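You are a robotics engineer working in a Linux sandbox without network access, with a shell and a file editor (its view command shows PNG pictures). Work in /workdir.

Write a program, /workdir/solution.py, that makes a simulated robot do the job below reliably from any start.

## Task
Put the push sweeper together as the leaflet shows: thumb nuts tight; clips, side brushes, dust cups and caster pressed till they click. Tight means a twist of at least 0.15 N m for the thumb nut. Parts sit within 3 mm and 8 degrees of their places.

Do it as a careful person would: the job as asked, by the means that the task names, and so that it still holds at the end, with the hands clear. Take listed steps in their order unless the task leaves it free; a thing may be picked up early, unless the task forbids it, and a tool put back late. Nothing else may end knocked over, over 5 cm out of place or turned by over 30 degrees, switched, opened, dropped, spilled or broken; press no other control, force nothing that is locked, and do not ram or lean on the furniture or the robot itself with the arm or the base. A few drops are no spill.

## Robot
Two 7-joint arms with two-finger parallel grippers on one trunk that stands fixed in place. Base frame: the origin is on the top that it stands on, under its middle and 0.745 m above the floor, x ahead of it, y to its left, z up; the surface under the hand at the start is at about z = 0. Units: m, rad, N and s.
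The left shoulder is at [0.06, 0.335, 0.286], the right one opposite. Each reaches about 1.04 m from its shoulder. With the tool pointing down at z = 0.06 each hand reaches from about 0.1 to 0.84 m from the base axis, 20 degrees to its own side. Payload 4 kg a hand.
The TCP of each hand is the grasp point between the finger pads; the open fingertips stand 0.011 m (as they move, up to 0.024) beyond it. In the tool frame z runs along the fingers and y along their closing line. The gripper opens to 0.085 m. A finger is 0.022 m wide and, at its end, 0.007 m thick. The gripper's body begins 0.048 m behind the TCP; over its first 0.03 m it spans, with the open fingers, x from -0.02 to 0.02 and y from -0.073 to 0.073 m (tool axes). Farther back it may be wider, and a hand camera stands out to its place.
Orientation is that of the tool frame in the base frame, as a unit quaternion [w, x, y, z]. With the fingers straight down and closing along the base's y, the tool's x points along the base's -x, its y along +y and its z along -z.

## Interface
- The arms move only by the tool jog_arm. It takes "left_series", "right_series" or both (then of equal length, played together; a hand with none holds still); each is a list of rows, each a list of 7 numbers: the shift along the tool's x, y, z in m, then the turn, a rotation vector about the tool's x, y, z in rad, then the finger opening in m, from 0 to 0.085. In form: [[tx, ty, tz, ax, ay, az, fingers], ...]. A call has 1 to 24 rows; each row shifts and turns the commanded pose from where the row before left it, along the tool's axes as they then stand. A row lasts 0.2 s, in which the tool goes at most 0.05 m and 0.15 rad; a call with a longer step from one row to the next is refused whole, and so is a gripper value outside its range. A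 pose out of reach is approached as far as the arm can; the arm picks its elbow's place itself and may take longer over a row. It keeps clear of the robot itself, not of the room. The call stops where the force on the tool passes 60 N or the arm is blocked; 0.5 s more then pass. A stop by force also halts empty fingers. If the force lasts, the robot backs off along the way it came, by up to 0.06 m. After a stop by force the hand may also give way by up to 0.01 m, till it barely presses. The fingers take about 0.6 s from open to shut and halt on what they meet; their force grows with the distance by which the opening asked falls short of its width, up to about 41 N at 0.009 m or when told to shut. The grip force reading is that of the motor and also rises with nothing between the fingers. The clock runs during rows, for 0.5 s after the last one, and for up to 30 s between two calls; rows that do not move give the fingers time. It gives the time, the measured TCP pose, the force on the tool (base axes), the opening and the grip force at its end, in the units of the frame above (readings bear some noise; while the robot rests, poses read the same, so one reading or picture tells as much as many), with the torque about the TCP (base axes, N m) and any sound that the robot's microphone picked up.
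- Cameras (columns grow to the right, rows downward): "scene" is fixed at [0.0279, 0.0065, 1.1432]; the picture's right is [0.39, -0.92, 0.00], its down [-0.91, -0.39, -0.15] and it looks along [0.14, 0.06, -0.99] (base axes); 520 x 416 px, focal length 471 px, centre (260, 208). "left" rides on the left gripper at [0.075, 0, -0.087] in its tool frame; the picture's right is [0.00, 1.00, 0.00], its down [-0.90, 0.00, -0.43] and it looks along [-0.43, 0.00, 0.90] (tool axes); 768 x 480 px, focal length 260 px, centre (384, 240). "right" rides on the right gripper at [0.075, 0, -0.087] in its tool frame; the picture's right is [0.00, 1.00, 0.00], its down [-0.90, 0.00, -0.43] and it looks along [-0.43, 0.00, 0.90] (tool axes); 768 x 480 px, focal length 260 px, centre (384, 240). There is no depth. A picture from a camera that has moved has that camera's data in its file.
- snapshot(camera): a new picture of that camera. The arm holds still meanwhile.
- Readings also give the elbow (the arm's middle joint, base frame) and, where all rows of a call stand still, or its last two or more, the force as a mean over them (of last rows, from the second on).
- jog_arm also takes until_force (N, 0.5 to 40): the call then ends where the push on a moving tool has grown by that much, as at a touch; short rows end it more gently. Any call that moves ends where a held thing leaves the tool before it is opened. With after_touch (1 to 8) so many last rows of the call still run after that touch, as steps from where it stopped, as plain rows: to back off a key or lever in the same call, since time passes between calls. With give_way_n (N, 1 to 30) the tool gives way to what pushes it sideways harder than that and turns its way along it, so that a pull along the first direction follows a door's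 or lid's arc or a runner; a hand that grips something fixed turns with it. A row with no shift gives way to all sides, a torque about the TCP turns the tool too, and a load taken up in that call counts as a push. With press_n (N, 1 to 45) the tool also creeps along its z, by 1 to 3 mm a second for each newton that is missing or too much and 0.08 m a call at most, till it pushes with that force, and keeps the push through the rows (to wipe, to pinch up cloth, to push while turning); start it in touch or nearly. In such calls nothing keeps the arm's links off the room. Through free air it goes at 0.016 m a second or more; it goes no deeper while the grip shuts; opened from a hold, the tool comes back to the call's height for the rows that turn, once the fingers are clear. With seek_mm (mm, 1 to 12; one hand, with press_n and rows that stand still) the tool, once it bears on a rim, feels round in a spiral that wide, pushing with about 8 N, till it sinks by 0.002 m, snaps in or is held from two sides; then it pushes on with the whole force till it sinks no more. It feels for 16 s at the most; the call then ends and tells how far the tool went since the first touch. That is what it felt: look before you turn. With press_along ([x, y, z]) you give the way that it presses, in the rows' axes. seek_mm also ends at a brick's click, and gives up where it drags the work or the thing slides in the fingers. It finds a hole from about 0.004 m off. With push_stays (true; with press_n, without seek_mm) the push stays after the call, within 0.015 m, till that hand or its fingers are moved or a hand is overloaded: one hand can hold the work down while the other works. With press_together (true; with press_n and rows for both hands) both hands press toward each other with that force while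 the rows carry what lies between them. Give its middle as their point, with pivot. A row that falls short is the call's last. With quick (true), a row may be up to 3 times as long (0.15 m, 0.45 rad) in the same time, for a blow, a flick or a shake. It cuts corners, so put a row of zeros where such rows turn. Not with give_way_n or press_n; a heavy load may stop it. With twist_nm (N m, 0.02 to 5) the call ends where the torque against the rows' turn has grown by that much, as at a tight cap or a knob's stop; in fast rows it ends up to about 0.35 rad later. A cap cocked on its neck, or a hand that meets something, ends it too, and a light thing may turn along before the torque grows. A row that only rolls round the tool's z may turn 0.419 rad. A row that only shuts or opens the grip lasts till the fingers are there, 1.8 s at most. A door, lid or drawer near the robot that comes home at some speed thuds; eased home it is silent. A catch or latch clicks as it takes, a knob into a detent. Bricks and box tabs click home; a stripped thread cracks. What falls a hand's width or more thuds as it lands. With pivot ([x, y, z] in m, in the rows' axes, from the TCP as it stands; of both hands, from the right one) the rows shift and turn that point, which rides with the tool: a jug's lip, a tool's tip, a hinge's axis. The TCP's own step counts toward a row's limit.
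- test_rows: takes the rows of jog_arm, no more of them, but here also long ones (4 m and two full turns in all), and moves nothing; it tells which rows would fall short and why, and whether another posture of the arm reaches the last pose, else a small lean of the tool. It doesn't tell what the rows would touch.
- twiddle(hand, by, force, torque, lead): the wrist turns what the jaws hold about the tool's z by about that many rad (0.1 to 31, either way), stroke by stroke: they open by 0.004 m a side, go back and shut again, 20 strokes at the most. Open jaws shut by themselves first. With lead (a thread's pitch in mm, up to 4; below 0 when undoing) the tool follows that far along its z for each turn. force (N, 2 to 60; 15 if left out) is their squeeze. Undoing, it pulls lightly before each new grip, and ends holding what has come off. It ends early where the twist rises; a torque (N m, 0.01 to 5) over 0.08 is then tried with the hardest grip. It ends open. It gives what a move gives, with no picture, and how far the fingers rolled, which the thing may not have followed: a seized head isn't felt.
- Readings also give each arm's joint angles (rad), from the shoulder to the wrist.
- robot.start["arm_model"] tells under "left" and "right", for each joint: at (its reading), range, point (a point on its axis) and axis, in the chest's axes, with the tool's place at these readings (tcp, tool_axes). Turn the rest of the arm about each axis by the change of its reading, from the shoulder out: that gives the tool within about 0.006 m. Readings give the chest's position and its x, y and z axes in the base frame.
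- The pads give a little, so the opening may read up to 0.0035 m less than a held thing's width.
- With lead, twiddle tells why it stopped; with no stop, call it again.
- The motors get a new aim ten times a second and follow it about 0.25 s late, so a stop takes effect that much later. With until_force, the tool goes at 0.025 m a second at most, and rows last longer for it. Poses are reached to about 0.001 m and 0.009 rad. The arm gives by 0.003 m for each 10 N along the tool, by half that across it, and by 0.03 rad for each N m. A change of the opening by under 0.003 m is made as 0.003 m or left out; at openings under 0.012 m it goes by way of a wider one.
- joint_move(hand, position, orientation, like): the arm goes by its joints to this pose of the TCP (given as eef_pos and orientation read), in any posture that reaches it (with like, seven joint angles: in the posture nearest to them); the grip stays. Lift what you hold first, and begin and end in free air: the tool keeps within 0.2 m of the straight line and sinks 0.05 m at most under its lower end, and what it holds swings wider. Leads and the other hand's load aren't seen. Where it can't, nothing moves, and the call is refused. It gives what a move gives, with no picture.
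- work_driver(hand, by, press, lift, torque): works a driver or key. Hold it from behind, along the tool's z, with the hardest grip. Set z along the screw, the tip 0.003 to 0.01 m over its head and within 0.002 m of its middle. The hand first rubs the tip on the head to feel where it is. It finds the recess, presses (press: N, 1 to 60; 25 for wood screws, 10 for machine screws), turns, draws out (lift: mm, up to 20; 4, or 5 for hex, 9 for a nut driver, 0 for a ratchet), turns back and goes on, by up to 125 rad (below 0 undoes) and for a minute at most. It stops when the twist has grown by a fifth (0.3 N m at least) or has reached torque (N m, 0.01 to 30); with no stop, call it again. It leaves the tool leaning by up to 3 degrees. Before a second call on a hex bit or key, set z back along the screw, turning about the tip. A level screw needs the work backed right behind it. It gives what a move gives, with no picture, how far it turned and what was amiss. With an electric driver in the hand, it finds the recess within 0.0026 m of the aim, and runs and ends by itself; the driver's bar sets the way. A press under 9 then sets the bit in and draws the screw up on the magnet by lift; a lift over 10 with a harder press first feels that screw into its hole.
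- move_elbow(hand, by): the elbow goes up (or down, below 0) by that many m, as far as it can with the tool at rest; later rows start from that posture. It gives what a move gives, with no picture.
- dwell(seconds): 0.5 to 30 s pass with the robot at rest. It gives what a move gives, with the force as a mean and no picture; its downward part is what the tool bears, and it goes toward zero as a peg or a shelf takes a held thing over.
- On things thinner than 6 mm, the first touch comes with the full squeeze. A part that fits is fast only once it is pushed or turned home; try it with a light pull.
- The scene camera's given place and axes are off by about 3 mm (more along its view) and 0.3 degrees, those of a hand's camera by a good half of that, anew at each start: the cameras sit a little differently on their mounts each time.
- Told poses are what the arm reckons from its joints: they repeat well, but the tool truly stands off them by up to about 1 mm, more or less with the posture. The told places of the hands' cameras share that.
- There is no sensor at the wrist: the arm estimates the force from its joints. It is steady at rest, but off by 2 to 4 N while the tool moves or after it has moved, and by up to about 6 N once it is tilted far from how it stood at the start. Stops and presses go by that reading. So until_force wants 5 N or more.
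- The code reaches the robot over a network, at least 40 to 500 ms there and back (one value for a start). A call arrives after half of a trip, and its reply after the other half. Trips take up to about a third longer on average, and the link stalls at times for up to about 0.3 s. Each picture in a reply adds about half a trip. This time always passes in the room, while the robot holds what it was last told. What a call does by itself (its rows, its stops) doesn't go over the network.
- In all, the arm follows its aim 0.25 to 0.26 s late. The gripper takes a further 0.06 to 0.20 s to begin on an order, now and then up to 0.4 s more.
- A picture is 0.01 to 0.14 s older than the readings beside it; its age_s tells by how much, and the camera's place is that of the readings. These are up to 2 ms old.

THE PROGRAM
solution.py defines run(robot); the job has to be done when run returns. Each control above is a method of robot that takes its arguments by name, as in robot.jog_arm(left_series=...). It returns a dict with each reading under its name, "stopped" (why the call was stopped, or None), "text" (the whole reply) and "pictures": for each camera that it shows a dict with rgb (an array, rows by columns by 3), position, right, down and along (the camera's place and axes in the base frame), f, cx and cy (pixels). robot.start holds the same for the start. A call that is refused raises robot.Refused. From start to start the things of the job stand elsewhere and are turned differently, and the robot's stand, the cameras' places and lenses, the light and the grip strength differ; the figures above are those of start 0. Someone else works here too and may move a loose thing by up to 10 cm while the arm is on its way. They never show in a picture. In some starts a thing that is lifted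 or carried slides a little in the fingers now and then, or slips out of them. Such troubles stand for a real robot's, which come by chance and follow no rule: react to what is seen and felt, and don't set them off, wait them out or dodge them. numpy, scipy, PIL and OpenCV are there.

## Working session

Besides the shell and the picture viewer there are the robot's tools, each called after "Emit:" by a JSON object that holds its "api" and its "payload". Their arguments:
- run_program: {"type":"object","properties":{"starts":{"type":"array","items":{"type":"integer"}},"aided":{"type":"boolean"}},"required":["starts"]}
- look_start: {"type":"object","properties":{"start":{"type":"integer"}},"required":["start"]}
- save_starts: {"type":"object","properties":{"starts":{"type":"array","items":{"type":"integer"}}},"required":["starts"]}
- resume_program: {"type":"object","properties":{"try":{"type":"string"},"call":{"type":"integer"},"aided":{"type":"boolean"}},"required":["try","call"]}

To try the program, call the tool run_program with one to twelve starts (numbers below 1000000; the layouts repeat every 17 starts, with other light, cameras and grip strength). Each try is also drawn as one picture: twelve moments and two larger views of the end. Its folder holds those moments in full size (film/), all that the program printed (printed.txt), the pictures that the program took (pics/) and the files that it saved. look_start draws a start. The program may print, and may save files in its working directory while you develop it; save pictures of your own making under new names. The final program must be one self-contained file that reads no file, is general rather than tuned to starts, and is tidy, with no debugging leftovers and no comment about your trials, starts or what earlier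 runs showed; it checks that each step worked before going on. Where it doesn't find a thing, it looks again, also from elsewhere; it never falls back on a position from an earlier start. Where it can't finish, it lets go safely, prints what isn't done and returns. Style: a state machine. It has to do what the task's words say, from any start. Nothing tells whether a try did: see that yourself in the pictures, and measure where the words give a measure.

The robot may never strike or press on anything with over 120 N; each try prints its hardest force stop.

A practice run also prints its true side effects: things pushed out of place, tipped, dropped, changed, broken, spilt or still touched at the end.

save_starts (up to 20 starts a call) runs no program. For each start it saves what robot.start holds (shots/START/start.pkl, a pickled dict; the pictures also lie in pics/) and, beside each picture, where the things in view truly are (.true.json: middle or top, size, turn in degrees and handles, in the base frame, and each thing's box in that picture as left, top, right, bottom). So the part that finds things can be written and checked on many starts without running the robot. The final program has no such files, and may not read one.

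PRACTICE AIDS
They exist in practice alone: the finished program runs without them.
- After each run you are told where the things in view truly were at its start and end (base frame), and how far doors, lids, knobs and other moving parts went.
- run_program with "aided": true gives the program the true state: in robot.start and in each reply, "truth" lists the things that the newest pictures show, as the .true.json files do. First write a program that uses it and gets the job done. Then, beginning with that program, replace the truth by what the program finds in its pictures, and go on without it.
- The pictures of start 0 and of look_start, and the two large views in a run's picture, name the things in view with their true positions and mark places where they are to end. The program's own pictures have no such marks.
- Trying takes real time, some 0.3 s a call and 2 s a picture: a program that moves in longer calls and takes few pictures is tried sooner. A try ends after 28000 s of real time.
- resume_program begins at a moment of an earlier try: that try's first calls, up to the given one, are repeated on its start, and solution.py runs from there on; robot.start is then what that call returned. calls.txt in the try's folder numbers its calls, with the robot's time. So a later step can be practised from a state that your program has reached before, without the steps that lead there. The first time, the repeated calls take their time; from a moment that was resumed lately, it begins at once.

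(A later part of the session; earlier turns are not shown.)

View /workdir/v/a.png

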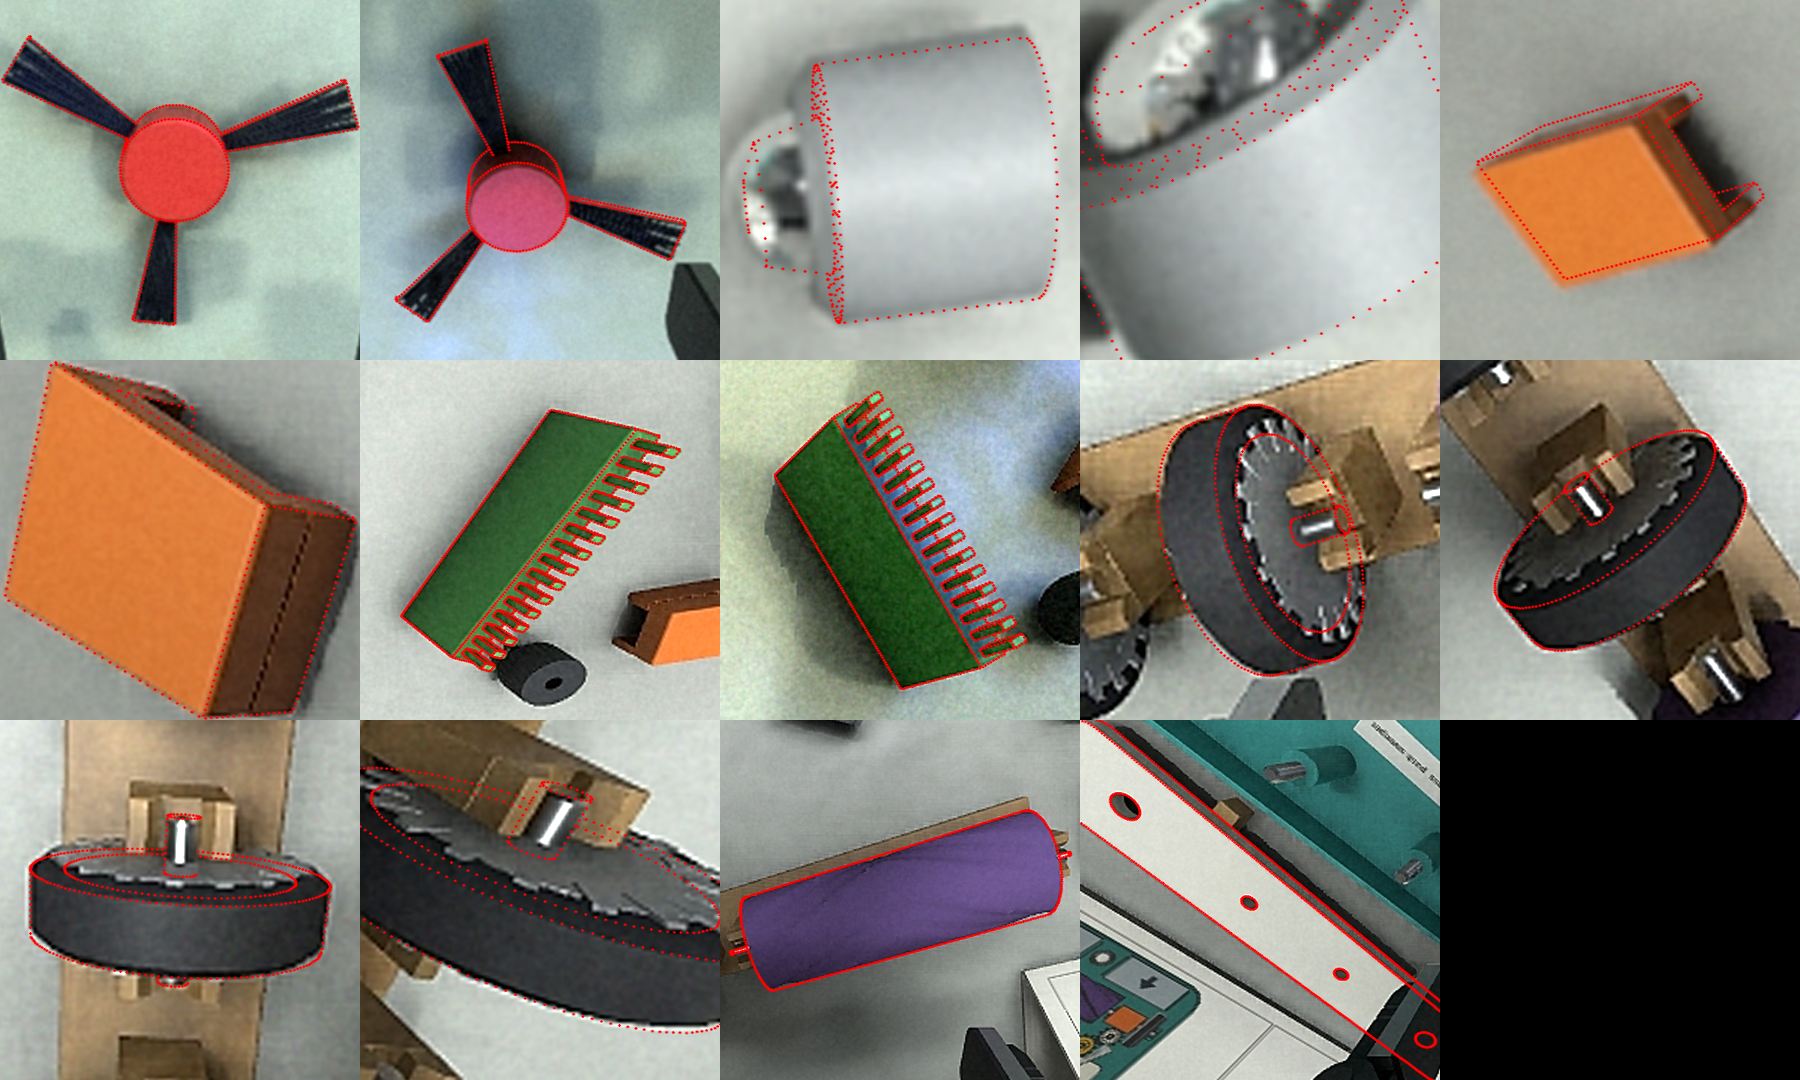

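```bash
cd /workdir; ls; ls dev src runs; cat src/a_head.py src/b_solids.py
```

```text
dev
pics
runs
shots
solution.py
src
start0
v
dev:
cal.pkl
dims.py
e1.py
explib.py
fitdims.py
k.py
m1.py
m2.py
m3.py
mont.py
mosaic.py
shell.pkl
tri.py
z.py

runs:
002_start3
003_start0
004_start0
006_start34
007_start2
008_start17
008_start18
008_start20
008_start21
008_start22
008_start23

src:
a_head.py
b_solids.py
"""Assembles the push sweeper, step by step as its leaflet shows."""
import math
from dataclasses import dataclass, field

import cv2
import numpy as np
from scipy import ndimage
from scipy.spatial.transform import Rotation

MM = 0.001
EX, EY, EZ = np.eye(3)


# ---------------------------------------------------------------- rigid motions

def turn(vector):
    """The rotation matrix of a rotation vector."""
    return cv2.Rodrigues(np.asarray(vector, float))[0]


def turn_of(matrix):
    """The rotation vector of a rotation matrix."""
    return Rotation.from_matrix(matrix[:3, :3]).as_rotvec()


def pose(place=(0, 0, 0), axes=np.eye(3)):
    result = np.eye(4)
    result[:3, :3], result[:3, 3] = axes, place
    return result


def flat_pose(x, y, yaw, z=0.0):
    return pose((x, y, z), turn(EZ * yaw))


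def inverse(frame):
    return pose(-frame[:3, :3].T @ frame[:3, 3], frame[:3, :3].T)


def apply(frame, points):
    return np.asarray(points, float) @ frame[:3, :3].T + frame[:3, 3]


def shifted(frame, by):
    return pose(frame[:3, 3] + by, frame[:3, :3])


def nudged(frame, step, about):
    """The frame shifted by step[:3] and turned by step[3:] about a point."""
    spin = turn(step[3:])
    return pose(about + spin @ (frame[:3, 3] - about) + step[:3], spin @ frame[:3, :3])


def yaw_of(frame):
    return math.atan2(frame[1, 0], frame[0, 0])


def wrap(angle):
    return (angle + math.pi) % math.tau - math.pi


def norm(vector):
    return np.linalg.norm(vector, axis=-1)


def unit(vector):
    return vector / (norm(vector)[..., None] + 1e-12)


def angle_between(a, b):
    return math.acos(np.clip(unit(a) @ unit(b), -1, 1))


# ---------------------------------------------------------------- shapes (given in mm)

class Solid:
    """A convex body between two outlines that have the same number of corners."""

    def __init__(self, foot, top, edges=True):
        self.corners = np.vstack([foot, top]) * MM
        self.sides = len(foot)
        self.has_edges = edges
        foot, top = self.corners[:self.sides], self.corners[self.sides:]
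        along = np.roll(foot, -1, 0) - foot
        cap = unit(np.cross(along[0], along[1]))
        normals = np.vstack([unit(np.cross(along, top - foot)), cap, cap])
        anchors = np.vstack([foot, foot[0], top[0]])
        outward = np.sign(np.sum(normals * (anchors - self.corners.mean(0)), 1))
        self.normals = normals * outward[:, None]
        self.offsets = np.sum(self.normals * anchors, 1)

    def edges(self):
        """Rows of: corner, corner, normal on one side, normal on the other side."""
        n, c, f = self.sides, self.corners, self.normals
        for i in range(n if self.has_edges else 0):
            j = (i + 1) % n
            yield c[i], c[j], f[i], f[n]
            yield c[n + i], c[n + j], f[i], f[n + 1]
            yield c[i], c[n + i], f[i], f[i - 1]

    def holds(self, points):
        return (points @ self.normals.T < self.offsets).all(1)


def prism(outline, low, high, axis=2, top=None, edges=True):
    """An outline drawn out along an axis."""
    def lifted(shape, level):
        return np.insert(np.asarray(shape, float), axis, level, 1)
    return Solid(lifted(outline, low), lifted(outline if top is None else top, high), edges)


def rectangle(x0, x1, y0, y1):
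    return [(x0, y0), (x1, y0), (x1, y1), (x0, y1)]


def circle(radius, x=0.0, y=0.0, sides=24):
    angles = np.arange(sides) * math.tau / sides
    return np.c_[x + radius * np.cos(angles), y + radius * np.sin(angles)]


def rounded(half_x, half_y, radius, steps):
    """A rectangle whose corners are rounded in so many steps."""
    points = []
    for k, (sx, sy) in enumerate([(1, 1), (-1, 1), (-1, -1), (1, -1)]):
        for angle in (k + np.linspace(0, 1, steps + 1)) * math.pi / 2:
            points.append((sx * (half_x - radius) + radius * math.cos(angle),
                           sy * (half_y - radius) + radius * math.sin(angle)))
    return np.array(points)


def box(x0, x1, y0, y1, z0, z1, edges=True):
    return prism(rectangle(x0, x1, y0, y1), z0, z1, edges=edges)


def rod(radius, low, high, x=0.0, y=0.0, axis=2, top=None, sides=24, edges=True):
    return prism(circle(radius, x, y, sides), low, high, axis,
                 None if top is None else circle(top, x, y, sides), edges)


def mark(outline, level, axis=2, facing=1):
    """The edges of a hole or of a print on a flat face."""
    corners = np.insert(np.asarray(outline, float), axis, level, 1) * MM
    normal = np.eye(3)[axis] * facing
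    return [(a, b, normal, normal) for a, b in zip(corners, np.roll(corners, -1, 0))]


class Shape:
    """Solids and marks, with points strung along the edges that a picture may show."""

    def __init__(self, solids, marks=(), spacing=1.5):
        self.solids = solids
        self.corners = np.vstack([s.corners for s in solids])
        self.low, self.high = self.corners.min(0), self.corners.max(0)
        self.centre = (self.low + self.high) / 2
        self.radius = norm(self.corners - self.centre).max()
        self.normals = np.vstack([s.normals for s in solids])
        self.offsets = np.concatenate([s.offsets for s in solids])
        self.first_face = np.cumsum([0] + [len(s.offsets) for s in solids[:-1]])
        lines = np.array([e for s in solids for e in s.edges()] + [e for m in marks for e in m])
        counts = np.maximum(1, np.round(norm(lines[:, 1] - lines[:, 0]) / (spacing * MM))).astype(int)
        self.line = np.repeat(np.arange(len(lines)), counts)
        self.share = np.concatenate([(np.arange(n) + 0.5) / n for n in counts])[:, None]
        self.lines = lines
        a, b, one, other = np.moveaxis(lines[self.line], 1, 0)
        points = a + (b - a) * self.share
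        facing = np.sum(one * other, 1)
        beyond = [self.holds(points + 0.15 * MM * way) for way in (one - other, other - one, one + other)]
        filled = np.sum(beyond, 0)
        is_mark = facing > 0.9999
        keep = is_mark | np.where(facing > 0.9, ~beyond[2], (filled == 0) | (filled == 2))
        self.keep = keep
        self.points, self.tangents = points[keep], unit(b - a)[keep]
        self.one, self.other = one[keep], other[keep]
        self.sharp = (is_mark | (facing < 0.9))[keep]

    def holds(self, points):
        return np.any([s.holds(points) for s in self.solids], 0)

    def hides(self, eye, points):
        """Which of the points lie behind the shape, seen from the eye (all in its own frame)."""
        rays = (points - eye).astype(np.float32)
        gap = (self.offsets - 0.05 * MM - self.normals @ eye).astype(np.float32)
        rate = rays @ self.normals.T.astype(np.float32)
        meet = gap / np.where(np.abs(rate) < 1e-9, 1e-9, rate)
        enters = np.maximum.reduceat(np.where(rate <= -1e-9, meet, 0), self.first_face, 1)
        leaves = np.minimum.reduceat(np.where(rate > -1e-9, meet, 2), self.first_face, 1)
        return ((enters < leaves) & (enters < 1 - 0.3 * MM / norm(rays)[:, None])).any(1)

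    def in_sight(self, eye):
        """The numbers of the edge points that the eye (in the shape's frame) can see."""
        to_eye = eye - self.points
        one, other = np.sum(to_eye * self.one, 1) > 0, np.sum(to_eye * self.other, 1) > 0
        chosen = np.flatnonzero((one != other) | (self.sharp & one))
        return chosen[~self.hides(eye, self.points[chosen])]
```

```bash
cd /workdir; cat dev/dims.py; cat dev/explib.py
```

```text
# parametric models for measuring
import sys; sys.path.insert(0,'/workdir/dev')
exec(open('/workdir/src/a_head.py').read()); exec(open('/workdir/src/b_solids.py').read())
class NS(dict):
    __getattr__=dict.__getitem__
def shell(p):
    S=[];M=[]
    out=rounded(p.hx,p.hy,p.rc,3);inn=rounded(p.hx-p.wall,p.hy-p.wall,p.rc-p.wall,3)
    S.append(prism(inn,0,p.floor))
    for i in range(len(out)):
        j=(i+1)%len(out);S.append(prism([out[i],out[j],inn[j],inn[i]],0,p.rim))
    for s in (1,-1):
        for x,y in ((p.sx,p.sy),(p.mx,p.my),(p.lx,p.ly)):
            S+=[rod(p.br,p.floor,p.bz,x,s*y),rod(p.pr,p.bz,p.pz,x,s*y)]
        S+=[rod(p.tbr,p.floor,p.tbz,p.lx,s*p.ty),rod(p.tr,p.tbz,p.tz,p.lx,s*p.ty)]
        S.append(box(p.lx-p.supx,p.lx+p.supx,s*p.supy0,s*p.supy1,p.floor,p.supz))
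        for y0,y1 in ((p.ay0,p.ay1),(p.oy0,p.oy1)):
            for k in (1,-1):
                S.append(prism([(p.ax+k*p.aw,p.floor),(p.ax+k*p.aw,p.az),(p.ax+k*p.aw2,p.az),(p.ax+k*p.ag,p.az2),(p.ax+k*p.ag,p.floor)],s*y0,s*y1,1))
            S.append(box(p.ax-p.ag,p.ax+p.ag,s*y0,s*y1,p.floor,p.seat))
        for y0,y1 in ((p.r0,p.r1),(p.r2,p.r3)):
            S.append(box(p.ax-p.ag,p.ax+p.ag,s*y0,s*y1,p.seat,p.rz))
        S.append(box(p.cx-p.cw,p.cx+p.cw,s*p.cy1,s*p.cy2,p.floor,p.cz))
        for k in (1,-1): S.append(box(p.cx+k*p.cg,p.cx+k*p.cw,s*p.cy0,s*p.cy1,p.floor,p.cz))
        for y0,y1 in ((p.by0,p.by1),(p.by2,p.by3)): S.append(box(p.bx0,p.bx1,s*y0,s*y1,p.floor,p.bh))
        S.append(box(p.fx0,p.fx1,s*p.fy0,s*p.fy1,p.floor,p.fh))
        S.append(box(p.gx0,p.gx1,s*p.fy0,s*p.fy1,p.floor,p.gh))
    S+=[rod(p.kbr,p.floor,p.kbz,p.kx,0),rod(p.kr,p.kbz,p.kz,p.kx,0)]
    M.append(mark(rectangle(p.lab0,p.lab1,-p.laby,p.laby),p.floor+0.2))
    return S,M
SHELL=dict(hx=95,hy=137,rc=30,wall=2.5,floor=3.5,rim=19,sx=6.5,sy=89.5,mx=29,my=76,lx=61.5,ly=86,br=5.5,bz=10,pr=2.8,pz=26.6,tbr=7,tbz=31.5,ty=28,tr=3,tz=46,
 supx=12,supy0=110,supy1=115,supz=31.5,ay0=65,ay1=104,oy0=120.5,oy1=128,ax=-18.5,aw=9,aw2=6.2,az=36.5,ag=3.6,az2=33.5,seat=26,r0=75,r1=77,r2=94,r3=96,rz=33.5,
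 cx=16.3,cw=8.6,cg=5.8,cy0=39,cy1=46.7,cy2=50.3,cz=19,by0=17.3,by1=20.2,by2=108.8,by3=111.7,bx0=-84.7,bx1=-50.7,bh=13,fx0=-47.9,fx1=-45.7,fy0=20,fy1=99.6,fh=7.7,gx0=-91,gx1=-88.5,gh=12,
 kbr=7.5,kbz=26,kx=-68.7,kr=3.8,kz=38,lab0=29.6,lab1=45.6,laby=30)
def teeth(n,r0,r1,w0,w1,z0,z1,ph=0):
    out=[]
    for k in range(n):
        a=k*math.tau/n+ph;R=np.array([[math.cos(a),-math.sin(a)],[math.sin(a),math.cos(a)]])
        out.append(prism(np.array([(r0,-w0),(r1,-w1),(r1,w1),(r0,w0)])@R.T,z0,z1))
    return out
def gear(p):
    S=[rod(p.r0,0,p.t),rod(p.hr,p.t,p.h)]+teeth(int(p.n),p.r0-0.5,p.r1,p.w0,p.w1,0,p.t)
    if 'sr' in p: return S+[rod(p.sr,p.h,p.sh)],[]
    return S,[mark(circle(p.hole),p.h)]
SMALL=dict(n=12,r0=9.7,r1=13.5,t=7,hr=7,h=20,hole=3.4,w0=1.3,w1=0.4)
MID=dict(n=14,r0=11.7,r1=15.5,t=7,hr=7,h=20,hole=3.4,w0=1.3,w1=0.4)
LARGE=dict(n=20,r0=17.7,r1=21.5,t=7,hr=6.5,h=20,sr=5,sh=38,w0=1.3,w1=0.4)
def nut(p): return [rod(p.r,0,p.h)],[mark(circle(p.hole),p.h)]
NUT=dict(r=12.2,h=16,hole=3.4)
def cup(p):
    A=[(p.a0,-p.aw),(p.a1,-p.aw),(p.a1,-p.ah),(p.a2,0),(p.a1,p.ah),(p.a1,p.aw),(p.a0,p.aw)]
    return [box(-p.x,p.x,-p.y,p.y,0,p.h)],[mark(A,p.h),mark(rectangle(-p.y+p.w,p.y-p.w,p.m0,p.m1),p.x,0)]
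CUP=dict(x=20,y=43.5,h=34,a0=-11,a1=0,a2=11,aw=3,ah=8,w=2.5,m0=6,m1=31.5)
def cover(p):
    return [prism(rounded(p.x,p.y,p.rc,4),0,p.h)],[mark(circle(r,0,s*y),p.h) for s in (1,-1) for r,y in ((p.r1,p.y1),(p.r2,p.y2))]
COVER=dict(x=23,y=117,rc=8,h=6,r1=3.8,y1=27,r2=6,y2=86.5)
def brush(p):
    S=[rod(p.r,0,p.h)]
    for k in range(3):
        a=k*math.tau/3;s=prism([(-p.w0,p.z0-1),(p.w0,p.z0-1),(p.w0,p.z0+1),(-p.w0,p.z0+1)],p.r-1,p.L,0,[(-p.w1,p.z1-1),(p.w1,p.z1-1),(p.w1,p.z1+1),(-p.w1,p.z1+1)])
        c=s.corners@turn(EZ*a).T/MM;S.append(Solid(c[:4],c[4:]))
    return S,[]
BRUSH=dict(r=12.5,h=14,L=45,w0=2.3,w1=6,z0=10,z1=16)
def clip(p):
    return [box(-p.x,p.x,-p.y,p.y,p.t,p.h),box(p.xi,p.x,-p.y,p.y,0,p.t),box(-p.x,-p.xi,-p.y,p.y,0,p.t)],[]
CLIP=dict(x=13.5,y=17,h=16,t=11,xi=10)
def wheel(p):
    return [rod(p.r,p.y0,p.y1,axis=1,sides=32),rod(p.ar,-p.al,p.y0,axis=1),rod(p.ar,p.y1,p.al,axis=1)],[mark(circle(p.hub),p.y1,1)]
WHEEL=dict(r=26,y0=-6.5,y1=5,ar=3,al=14.5,hub=21)
def roller(p):
    return [rod(p.r,-p.l,p.l,axis=1),rod(p.ar,-p.al,-p.l,axis=1),rod(p.ar,p.l,p.al,axis=1)],[]
ROLLER=dict(r=20.5,l=60,ar=3,al=74)
def caster(p):
    return [rod(p.r,0,p.h),rod(p.r,p.h,p.h2,top=p.r2),rod(p.br,p.h2,p.h3,top=p.br*0.8),rod(p.br*0.8,p.h3,p.h4,top=p.br*0.35)],[]
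CASTER=dict(r=10,h=16,h2=18,r2=8,br=7,h3=21,h4=24)
def comb(p):
    return [box(-p.x,p.x,-p.y,p.y,0,p.h)]+[box(-p.tx,p.tx,k*p.pitch-p.ty,k*p.pitch+p.ty,p.h,p.th) for k in np.arange(int(p.n))-(p.n-1)/2],[]
COMB=dict(x=5,y=46,h=28,tx=1,ty=1.5,th=37,pitch=6,n=15)
import numpy as np, math, pickle, time
from scipy.spatial.transform import Rotation as Rot
from PIL import Image
DOWN=np.diag([-1.,1,-1])
def qR(q): return Rot.from_quat([q[1],q[2],q[3],q[0]]).as_matrix()
def Rq(R):
    q=Rot.from_matrix(R).as_quat(); return [q[3],q[0],q[1],q[2]]
def Rz(a): return Rot.from_rotvec([0,0,a]).as_matrix()
def Ry(a): return Rot.from_rotvec([0,a,0]).as_matrix()
def Rx(a): return Rot.from_rotvec([a,0,0]).as_matrix()
CAMP=np.array([0.075,0,-0.087])
class Arm:
    def __init__(s,robot,hand):
        s.r=robot; s.h=hand; s.last=robot.start
        s.p=np.array(robot.start[hand+'_eef_pos']); s.R=qR(robot.start[hand+'_orientation']); s.g=0.085
    def sync(s):
        s.p=np.array(s.last[s.h+'_eef_pos']); s.R=qR(s.last[s.h+'_orientation'])
    def rows(s,p,R,g,step=0.045,astep=0.14):
        p=np.array(p,float)
        rv=Rot.from_matrix(s.R.T@R).as_rotvec()
        n=max(1,int(math.ceil(max(np.linalg.norm(p-s.p)/step,np.linalg.norm(rv)/astep))))
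        out=[];Rc=s.R
        for i in range(n):
            out.append([*map(float,Rc.T@(p-s.p)/n),*map(float,rv/n),float(g)])
            Rc=Rc@Rot.from_rotvec(rv/n).as_matrix()
        s.p=p;s.R=R;s.g=g
        return out
    def go(s,p=None,R=None,g=None,step=0.045,**kw):
        rows=s.rows(s.p if p is None else p,s.R if R is None else R,s.g if g is None else g,step)
        for i in range(0,len(rows),24):
            s.last=s.r.jog_arm(**{s.h+'_series':rows[i:i+24]},**kw)
            if s.last['stopped']: 
                print('STOP',s.last['stopped']); s.sync(); break
        e=np.array(s.last[s.h+'_eef_pos'])-s.p
        if np.linalg.norm(e)>0.003: print('err',e.round(4)); 
        return s.last
    def cam(s,c,R,g=None):
        return s.go(np.array(c)-R@CAMP,R,g)
    def snap(s):
        return s.r.snapshot(camera=s.h)
def rot(a,t):
    x,y,z=a;K=np.array([[0,-z,y],[z,0,-x],[-y,x,0]]);return np.eye(3)+math.sin(t)*K+(1-math.cos(t))*K@K
class Kin:
    def __init__(s,start,hand):
        m=start['arm_model'][hand];s.at=np.array(m['at']);s.lim=np.array(m['range'])
        c=np.array(start['chest position'])
        s.P=np.array(m['point'])+c;s.A=np.array(m['axis']);s.A/=np.linalg.norm(s.A,axis=1)[:,None]
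        s.tcp=np.array(m['tcp'])+c;s.T=np.array(m['tool_axes']).T
        P,A,_,_=s.fk(np.zeros(7));s.S=P[1];s.sg=np.sign(A[:,2])
    def fk(s,q):
        R=np.eye(3);t=np.zeros(3);P=[];A=[]
        for i in range(7):
            P.append(R@s.P[i]+t);A.append(R@s.A[i])
            Ri=rot(s.A[i],q[i]-s.at[i]);t=R@(s.P[i]-Ri@s.P[i])+t;R=R@Ri
        return np.array(P),np.array(A),R@s.tcp+t,R@s.T
    def ik(s,p,R):
        p=np.array(p);w=p-0.3095*R[:,2]-s.S;d=np.linalg.norm(w);a,b=0.4208,0.3143
        if not 0.246<d<0.725: return None
        az=math.atan2(w[1],w[0]);q4=math.acos((d*d-a*a-b*b)/(2*a*b))
        q2=math.acos(w[2]/d)-math.acos((a*a+d*d-b*b)/(2*a*d))
        M=(Rz(az)@Ry(q2+q4)).T@R@Rz(math.pi)
        q5=math.atan2(M[1,2],M[0,2]);q6=math.acos(np.clip(M[2,2],-1,1));q7=math.atan2(M[2,1],-M[2,0])
        if abs(q5)>math.pi/2: q5-=math.copysign(math.pi,q5);q6=-q6;q7-=math.copysign(math.pi,q7)
        q=np.array([az*s.sg[0],q2,0,q4,q5*s.sg[4],q6,q7*s.sg[6]]);free=[0,1,3,4,5,6]
        for i in range(6):
            P,A,t,T=s.fk(q);e=np.r_[p-t,Rot.from_matrix(R@T.T).as_rotvec()]
            J=np.c_[np.cross(A,t-P),A].T[:,free]
            q[free]+=np.linalg.solve(J.T@J+1e-6*np.eye(6),J.T@e)
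        if np.abs(e).max()>1e-3 or (q<s.lim[:,0]).any() or (q>s.lim[:,1]).any(): return None
        return q
def jm(s,p,R):
    if not hasattr(s,'k'): s.k=Kin(s.r.start,s.h)
    q=s.k.ik(p,R)
    if q is None: print('no ik',np.round(p,3)); return None
    try: s.last=s.r.joint_move(hand=s.h,position=[float(x) for x in p],orientation=[float(x) for x in Rq(R)],like=[float(x) for x in q])
    except s.r.Refused as e: print('refused',e); return None
    s.p=np.array(p,float);s.R=R
    if s.last['stopped']: print('STOP',s.last['stopped']); s.sync()
    return q
Arm.jm=jm
def info(s,tag=''):
    e=np.array(s.last[s.h+'_eef_pos'])-s.p; a=Rot.from_matrix(qR(s.last[s.h+'_orientation'])@s.R.T).as_rotvec()
    print(tag,s.last['time'],'e',(e*1000).round(1),'a',(a*1000).round(0),'q',np.round(s.last[s.h+'_joint angles'],2),'F',s.last[s.h+'_wrist_force'],'w',s.last[s.h+'_width'],s.last[s.h+'_finger_force'])
Arm.info=info
def az(s,p): return math.atan2(p[1]-(0.335 if s.h=='left' else -0.335),p[0]-0.06)
Arm.az=az
```

```bash
cd /workdir; cat dev/fitdims.py; cat dev/mont.py dev/z.py; cat dev/e1.py
```

```text
from dims import *
import json,glob
np.set_printoptions(precision=2,suppress=True,linewidth=200)
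CAMT=pose([0.075,0,-0.087],np.array([[0,1,0],[-0.902,0,-0.4315],[-0.4315,0,0.902]]).T)
class V:
    def __init__(s,f):
        c=json.load(open(f.replace('.png','.json')));s.name=f
        A=np.array([c['right'],c['down'],c['along']]).T;U,_,W=np.linalg.svd(A)
        s.T=pose(c['position'],U@W);s.f=c['f'];s.c=np.array([c['cx'],c['cy']])-0.5
        s.bgr=cv2.imread(f);s.im=cv2.GaussianBlur(s.bgr.astype(np.float32),(0,0),0.6)
        s.gain=np.median(s.im[:280])
        m=np.zeros((480,768),np.uint8)
        P=np.array([(0,480),(0,470),(100,360),(200,335),(265,272),(302,272),(302,320),(270,400),(384,400)])
        cv2.fillPoly(m,[np.vstack([P,(P*[-1,1]+[768,0])[::-1]])],1);s.mask=m
    def proj(s,P,cal):
        q=apply(inverse(s.T@cal),P);return q[:,:2]/q[:,2:]*s.f+s.c
def search(v,uv,n,R):
    off=np.arange(-R-1,R+1.01,0.5);t=n[:,::-1]*[1,-1]
    pr=0
    for k in (-1,0,1):
        g=uv[:,None]+n[:,None]*off[None,:,None]+k*t[:,None]
        pr=pr+cv2.remap(v.im,g[...,0].astype(np.float32),g[...,1].astype(np.float32),cv2.INTER_LINEAR)/3
    g=norm(pr[:,2:]-pr[:,:-2])/v.gain;o=off[1:-1]
    pk=(g[:,1:-1]>g[:,:-2])&(g[:,1:-1]>=g[:,2:])
    sc=np.where(pk,np.minimum(g[:,1:-1],0.3)*np.exp(-0.5*(o[1:-1]/(0.6*R))**2),0)
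    j=sc.argmax(1)+1;i=np.arange(len(j));a,b,c=g[i,j-1],g[i,j],g[i,j+1]
    d=o[j]+0.25*(a-c)/np.minimum(a-2*b+c,-1e-6)
    return d,np.where(sc.max(1)>0,np.clip((b-0.04)/0.15,0,1),0)
def lines_of(S,M): return np.array([e for s in S for e in s.edges()]+[e for m in M for e in m])
def fit(build,p,free,views,T,cal,dof=(0,1,5),fitcal=False,Rs=(4,3,3,2,2,2,2),spacing=1.5,perview=False):
    p=NS(p);views=list(views)
    for R in Rs:
        S,M=build(p);sh=Shape(S,M,spacing)
        def pts(p):
            L=lines_of(*build(p))[sh.line];return (L[:,0]+(L[:,1]-L[:,0])*sh.share)[sh.keep]
        dP=[(pts(NS(p,**{k:p[k]+0.01}))-sh.points)/0.01 for k in free]
        J=[];D=[];W=[]
        for vi,v in enumerate(views):
            eye=apply(inverse(T),(v.T@cal)[:3,3]);i=sh.in_sight(eye);P=apply(T,sh.points[i]);uv=v.proj(P,cal)
            ok=(uv>6).all(1)&(uv<[762,474]).all(1)&(apply(inverse(v.T),P)[:,2]>0.03);i,P,uv=i[ok],P[ok],uv[ok]
            ok=v.mask[uv[:,1].astype(int),uv[:,0].astype(int)]==0;i,P,uv=i[ok],P[ok],uv[ok]
            if len(i)<10: continue
            t=unit(v.proj(P+1e-4*sh.tangents[i]@T[:3,:3].T,cal)-uv);n=t[:,::-1]*[1,-1]
            d,w=search(v,uv,n,R);cols=[]
            f=lambda P,c=cal:np.sum((v.proj(P,c)-uv)*n,1)
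            for k in dof: cols.append(f(apply(nudged(T,np.eye(6)[k]*1e-5,T[:3,3]),sh.points[i]))/1e-2)
            if fitcal:
                for k in range(6): cols.append(f(P,cal@nudged(np.eye(4),np.eye(6)[k]*1e-5,np.zeros(3)))/1e-2)
            for q in dP: cols.append(f(apply(T,sh.points[i]+q[i]*0.01))/0.01)
            if perview:
                for vj in range(len(views)):
                    for k in range(3): cols.append(f(P+np.eye(3)[k]*1e-5)/1e-2 if vj==vi else np.zeros(len(i)))
            J.append(np.array(cols).T);D.append(d);W.append(w)
        J=np.vstack(J);D=np.concatenate(D);W=np.concatenate(W);x=np.zeros(J.shape[1])
        reg=np.full(len(x),0.3)
        if perview: reg[-3*len(views):]=300
        for it in range(6):
            r=D-J@x;w=W/(1+(r/(0.25*R))**2)**2
            H=J.T@(J*w[:,None])+np.diag(reg);x=np.linalg.solve(H,J.T@(w*D))
        st=np.zeros(6);st[list(dof)]=x[:len(dof)]*1e-3;T=nudged(T,st,T[:3,3]);k=len(dof)
        if fitcal: cal=cal@nudged(np.eye(4),x[k:k+6]*1e-3,np.zeros(3));k+=6
        for j,name in enumerate(free): p[name]+=x[k+j]
    sd=np.sqrt(np.diag(np.linalg.inv(H)))
    print('rms',np.sqrt(np.sum(w*r*r)/w.sum()).round(3),'inl',(np.sum(W*(np.abs(r)<0.7))/len(r)).round(2),'T',T[:3,3]*1000,np.degrees(turn_of(T)),'cal',cal[:3,3]*1000,turn_of(cal)*1000)
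    print(', '.join(f'{n}={p[n]:.2f}'+('?' if sd[k+j]>0.25 else '') for j,n in enumerate(free)))
    if perview: print(x[-3*len(views):].reshape(-1,3).round(2).tolist())
    return p,T,cal
def draw(v,build,p,T,cal,scale=4,size=None,gain=None):
    sh=Shape(*build(NS(p)),spacing=1.0);i=sh.in_sight(apply(inverse(T),(v.T@cal)[:3,3]));uv=v.proj(apply(T,sh.points[i]),cal)
    c=(uv.min(0)+uv.max(0))/2;h=(uv.max(0)-uv.min(0))/2+8 if size is None else np.array(size)/2
    A=np.array([[scale,0,-(c[0]-h[0])*scale],[0,scale,-(c[1]-h[1])*scale]])
    im=cv2.warpAffine(v.bgr,A,tuple((2*h*scale).astype(int).tolist()),flags=cv2.INTER_CUBIC)
    im=np.clip(im*(230/np.percentile(im,99) if gain is None else gain),0,255).astype(np.uint8)
    for q in uv@A[:,:2].T+A[:,2]: cv2.circle(im,tuple((q*16).astype(int).tolist()),12,(0,0,255),-1,cv2.LINE_AA,4)
    return im
def score(sh,views,T,cal):
    tot=0;n=0
    for v in views:
        i=sh.in_sight(apply(inverse(T),(v.T@cal)[:3,3]));P=apply(T,sh.points[i]);uv=v.proj(P,cal)
        ok=(uv>6).all(1)&(uv<[762,474]).all(1);i,P,uv=i[ok],P[ok],uv[ok]
        ok=v.mask[uv[:,1].astype(int),uv[:,0].astype(int)]==0;i,P,uv=i[ok],P[ok],uv[ok]
        if len(i)<5: continue
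        t=unit(v.proj(P+1e-4*sh.tangents[i]@T[:3,:3].T,cal)-uv);d,w=search(v,uv,t[:,::-1]*[1,-1],2)
        tot+=np.sum(w*np.exp(-d*d));n+=len(i)
    return tot/max(n,1)
def near(views,c,dmax=0.2):
    out=[]
    for v in views:
        q=apply(inverse(v.T),c);uv=q[:2]/q[2]*v.f+v.c
        if q[2]>0 and norm(q)<dmax and 30<uv[0]<738 and 20<uv[1]<290: out.append(v)
    return out
def bestyaw(build,p,views,T,cal,span,n=12):
    sh=Shape(*build(NS(p)));Ts=[T@flat_pose(0,0,a) for a in np.arange(n)*span/n]
    s=[score(sh,views,t,cal) for t in Ts];return Ts[int(np.argmax(s))],max(s)
def grid(ims,cols):
    h=max(i.shape[0] for i in ims);w=max(i.shape[1] for i in ims);W=np.zeros((h*((len(ims)+cols-1)//cols),w*cols,3),np.uint8)
    for k,i in enumerate(ims): W[k//cols*h:k//cols*h+i.shape[0],k%cols*w:k%cols*w+i.shape[1]]=i
    return W
import sys,glob
from PIL import Image, ImageDraw
# usage: mont.py out cols scale crop(x0,y0,x1,y1 or -) rot files...
out,cols,scale,crop,rot=sys.argv[1],int(sys.argv[2]),float(sys.argv[3]),sys.argv[4],int(sys.argv[5])
ims=[]
for f in sys.argv[6:]:
    im=Image.open(f).convert('RGB')
    if crop!='-': im=im.crop(tuple(map(int,crop.split(','))))
    if rot: im=im.rotate(rot)
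    im=im.resize((int(im.width*scale),int(im.height*scale)),Image.LANCZOS)
    ImageDraw.Draw(im).text((3,3),'/'.join(f.split('/')[-3:]).replace('/pics',''),fill=(255,255,0))
    ims.append(im)
w=max(i.width for i in ims);h=max(i.height for i in ims)
W=Image.new('RGB',(w*cols,h*((len(ims)+cols-1)//cols)))
for i,im in enumerate(ims): W.paste(im,((i%cols)*w,(i//cols)*h))
W.save(out)
import sys,json,numpy as np,cv2
# z.py out file x0 y0 x1 y1 scale  (original pixel coords, with ticks)
def zoom(f,x0,y0,x1,y1,s,gain=None):
    im=cv2.imread(f)[y0:y1,x0:x1].astype(np.float32)
    g=235/np.percentile(im,99.5) if gain is None else gain
    im=np.clip(im*g,0,255).astype(np.uint8)
    im=cv2.resize(im,None,fx=s,fy=s,interpolation=cv2.INTER_CUBIC)
    for x in range((x0+19)//20*20,x1,20):
        X=int((x-x0+0.5)*s); cv2.line(im,(X,0),(X,8),(0,255,255)); cv2.putText(im,str(x),(X-12,20),0,0.4,(0,255,255))
    for y in range((y0+19)//20*20,y1,20):
        Y=int((y-y0+0.5)*s); cv2.line(im,(0,Y),(8,Y),(0,255,255)); cv2.putText(im,str(y),(10,Y+4),0,0.4,(0,255,255))
    return im
if __name__=='__main__':
    a=sys.argv
    cv2.imwrite(a[1],zoom(a[2],*map(int,a[3:8])))
def run(robot):
    L=Arm(robot,'left'); Rr=Arm(robot,'right')
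    def view(A,az,r,z,spin,tilt):
        sg=1 if A.h=='left' else -1
        a=az*sg
        R=Rz(a)@Ry(tilt)@Rz(math.pi+spin*sg)@DOWN
        w=np.array([0.06,0.335*sg,0])+Rz(a)@[r,0,0]
        p=w+0.3095*R[:,2]; p[2]=z
        t=time.time()
        if A.jm(p,R) is not None: 
            t1=time.time(); A.snap(); T.append((round(t1-t,1),round(time.time()-t1,1)))
    T=[]
    for A in (L,Rr): A.go(A.p*[1,1,0]+[0,0,0.35])
    view(Rr,0,0.40,0.33,0,-0.25)
    view(Rr,-0.7,0.33,0.33,0,0.15)
    view(Rr,0,0.33,0.33,0,0.2)
    view(L,-0.7,0.33,0.33,0,0.15)
    view(L,0,0.40,0.33,0,-0.2)
    view(L,0.7,0.33,0.33,0,0.15)
    print(T)
```

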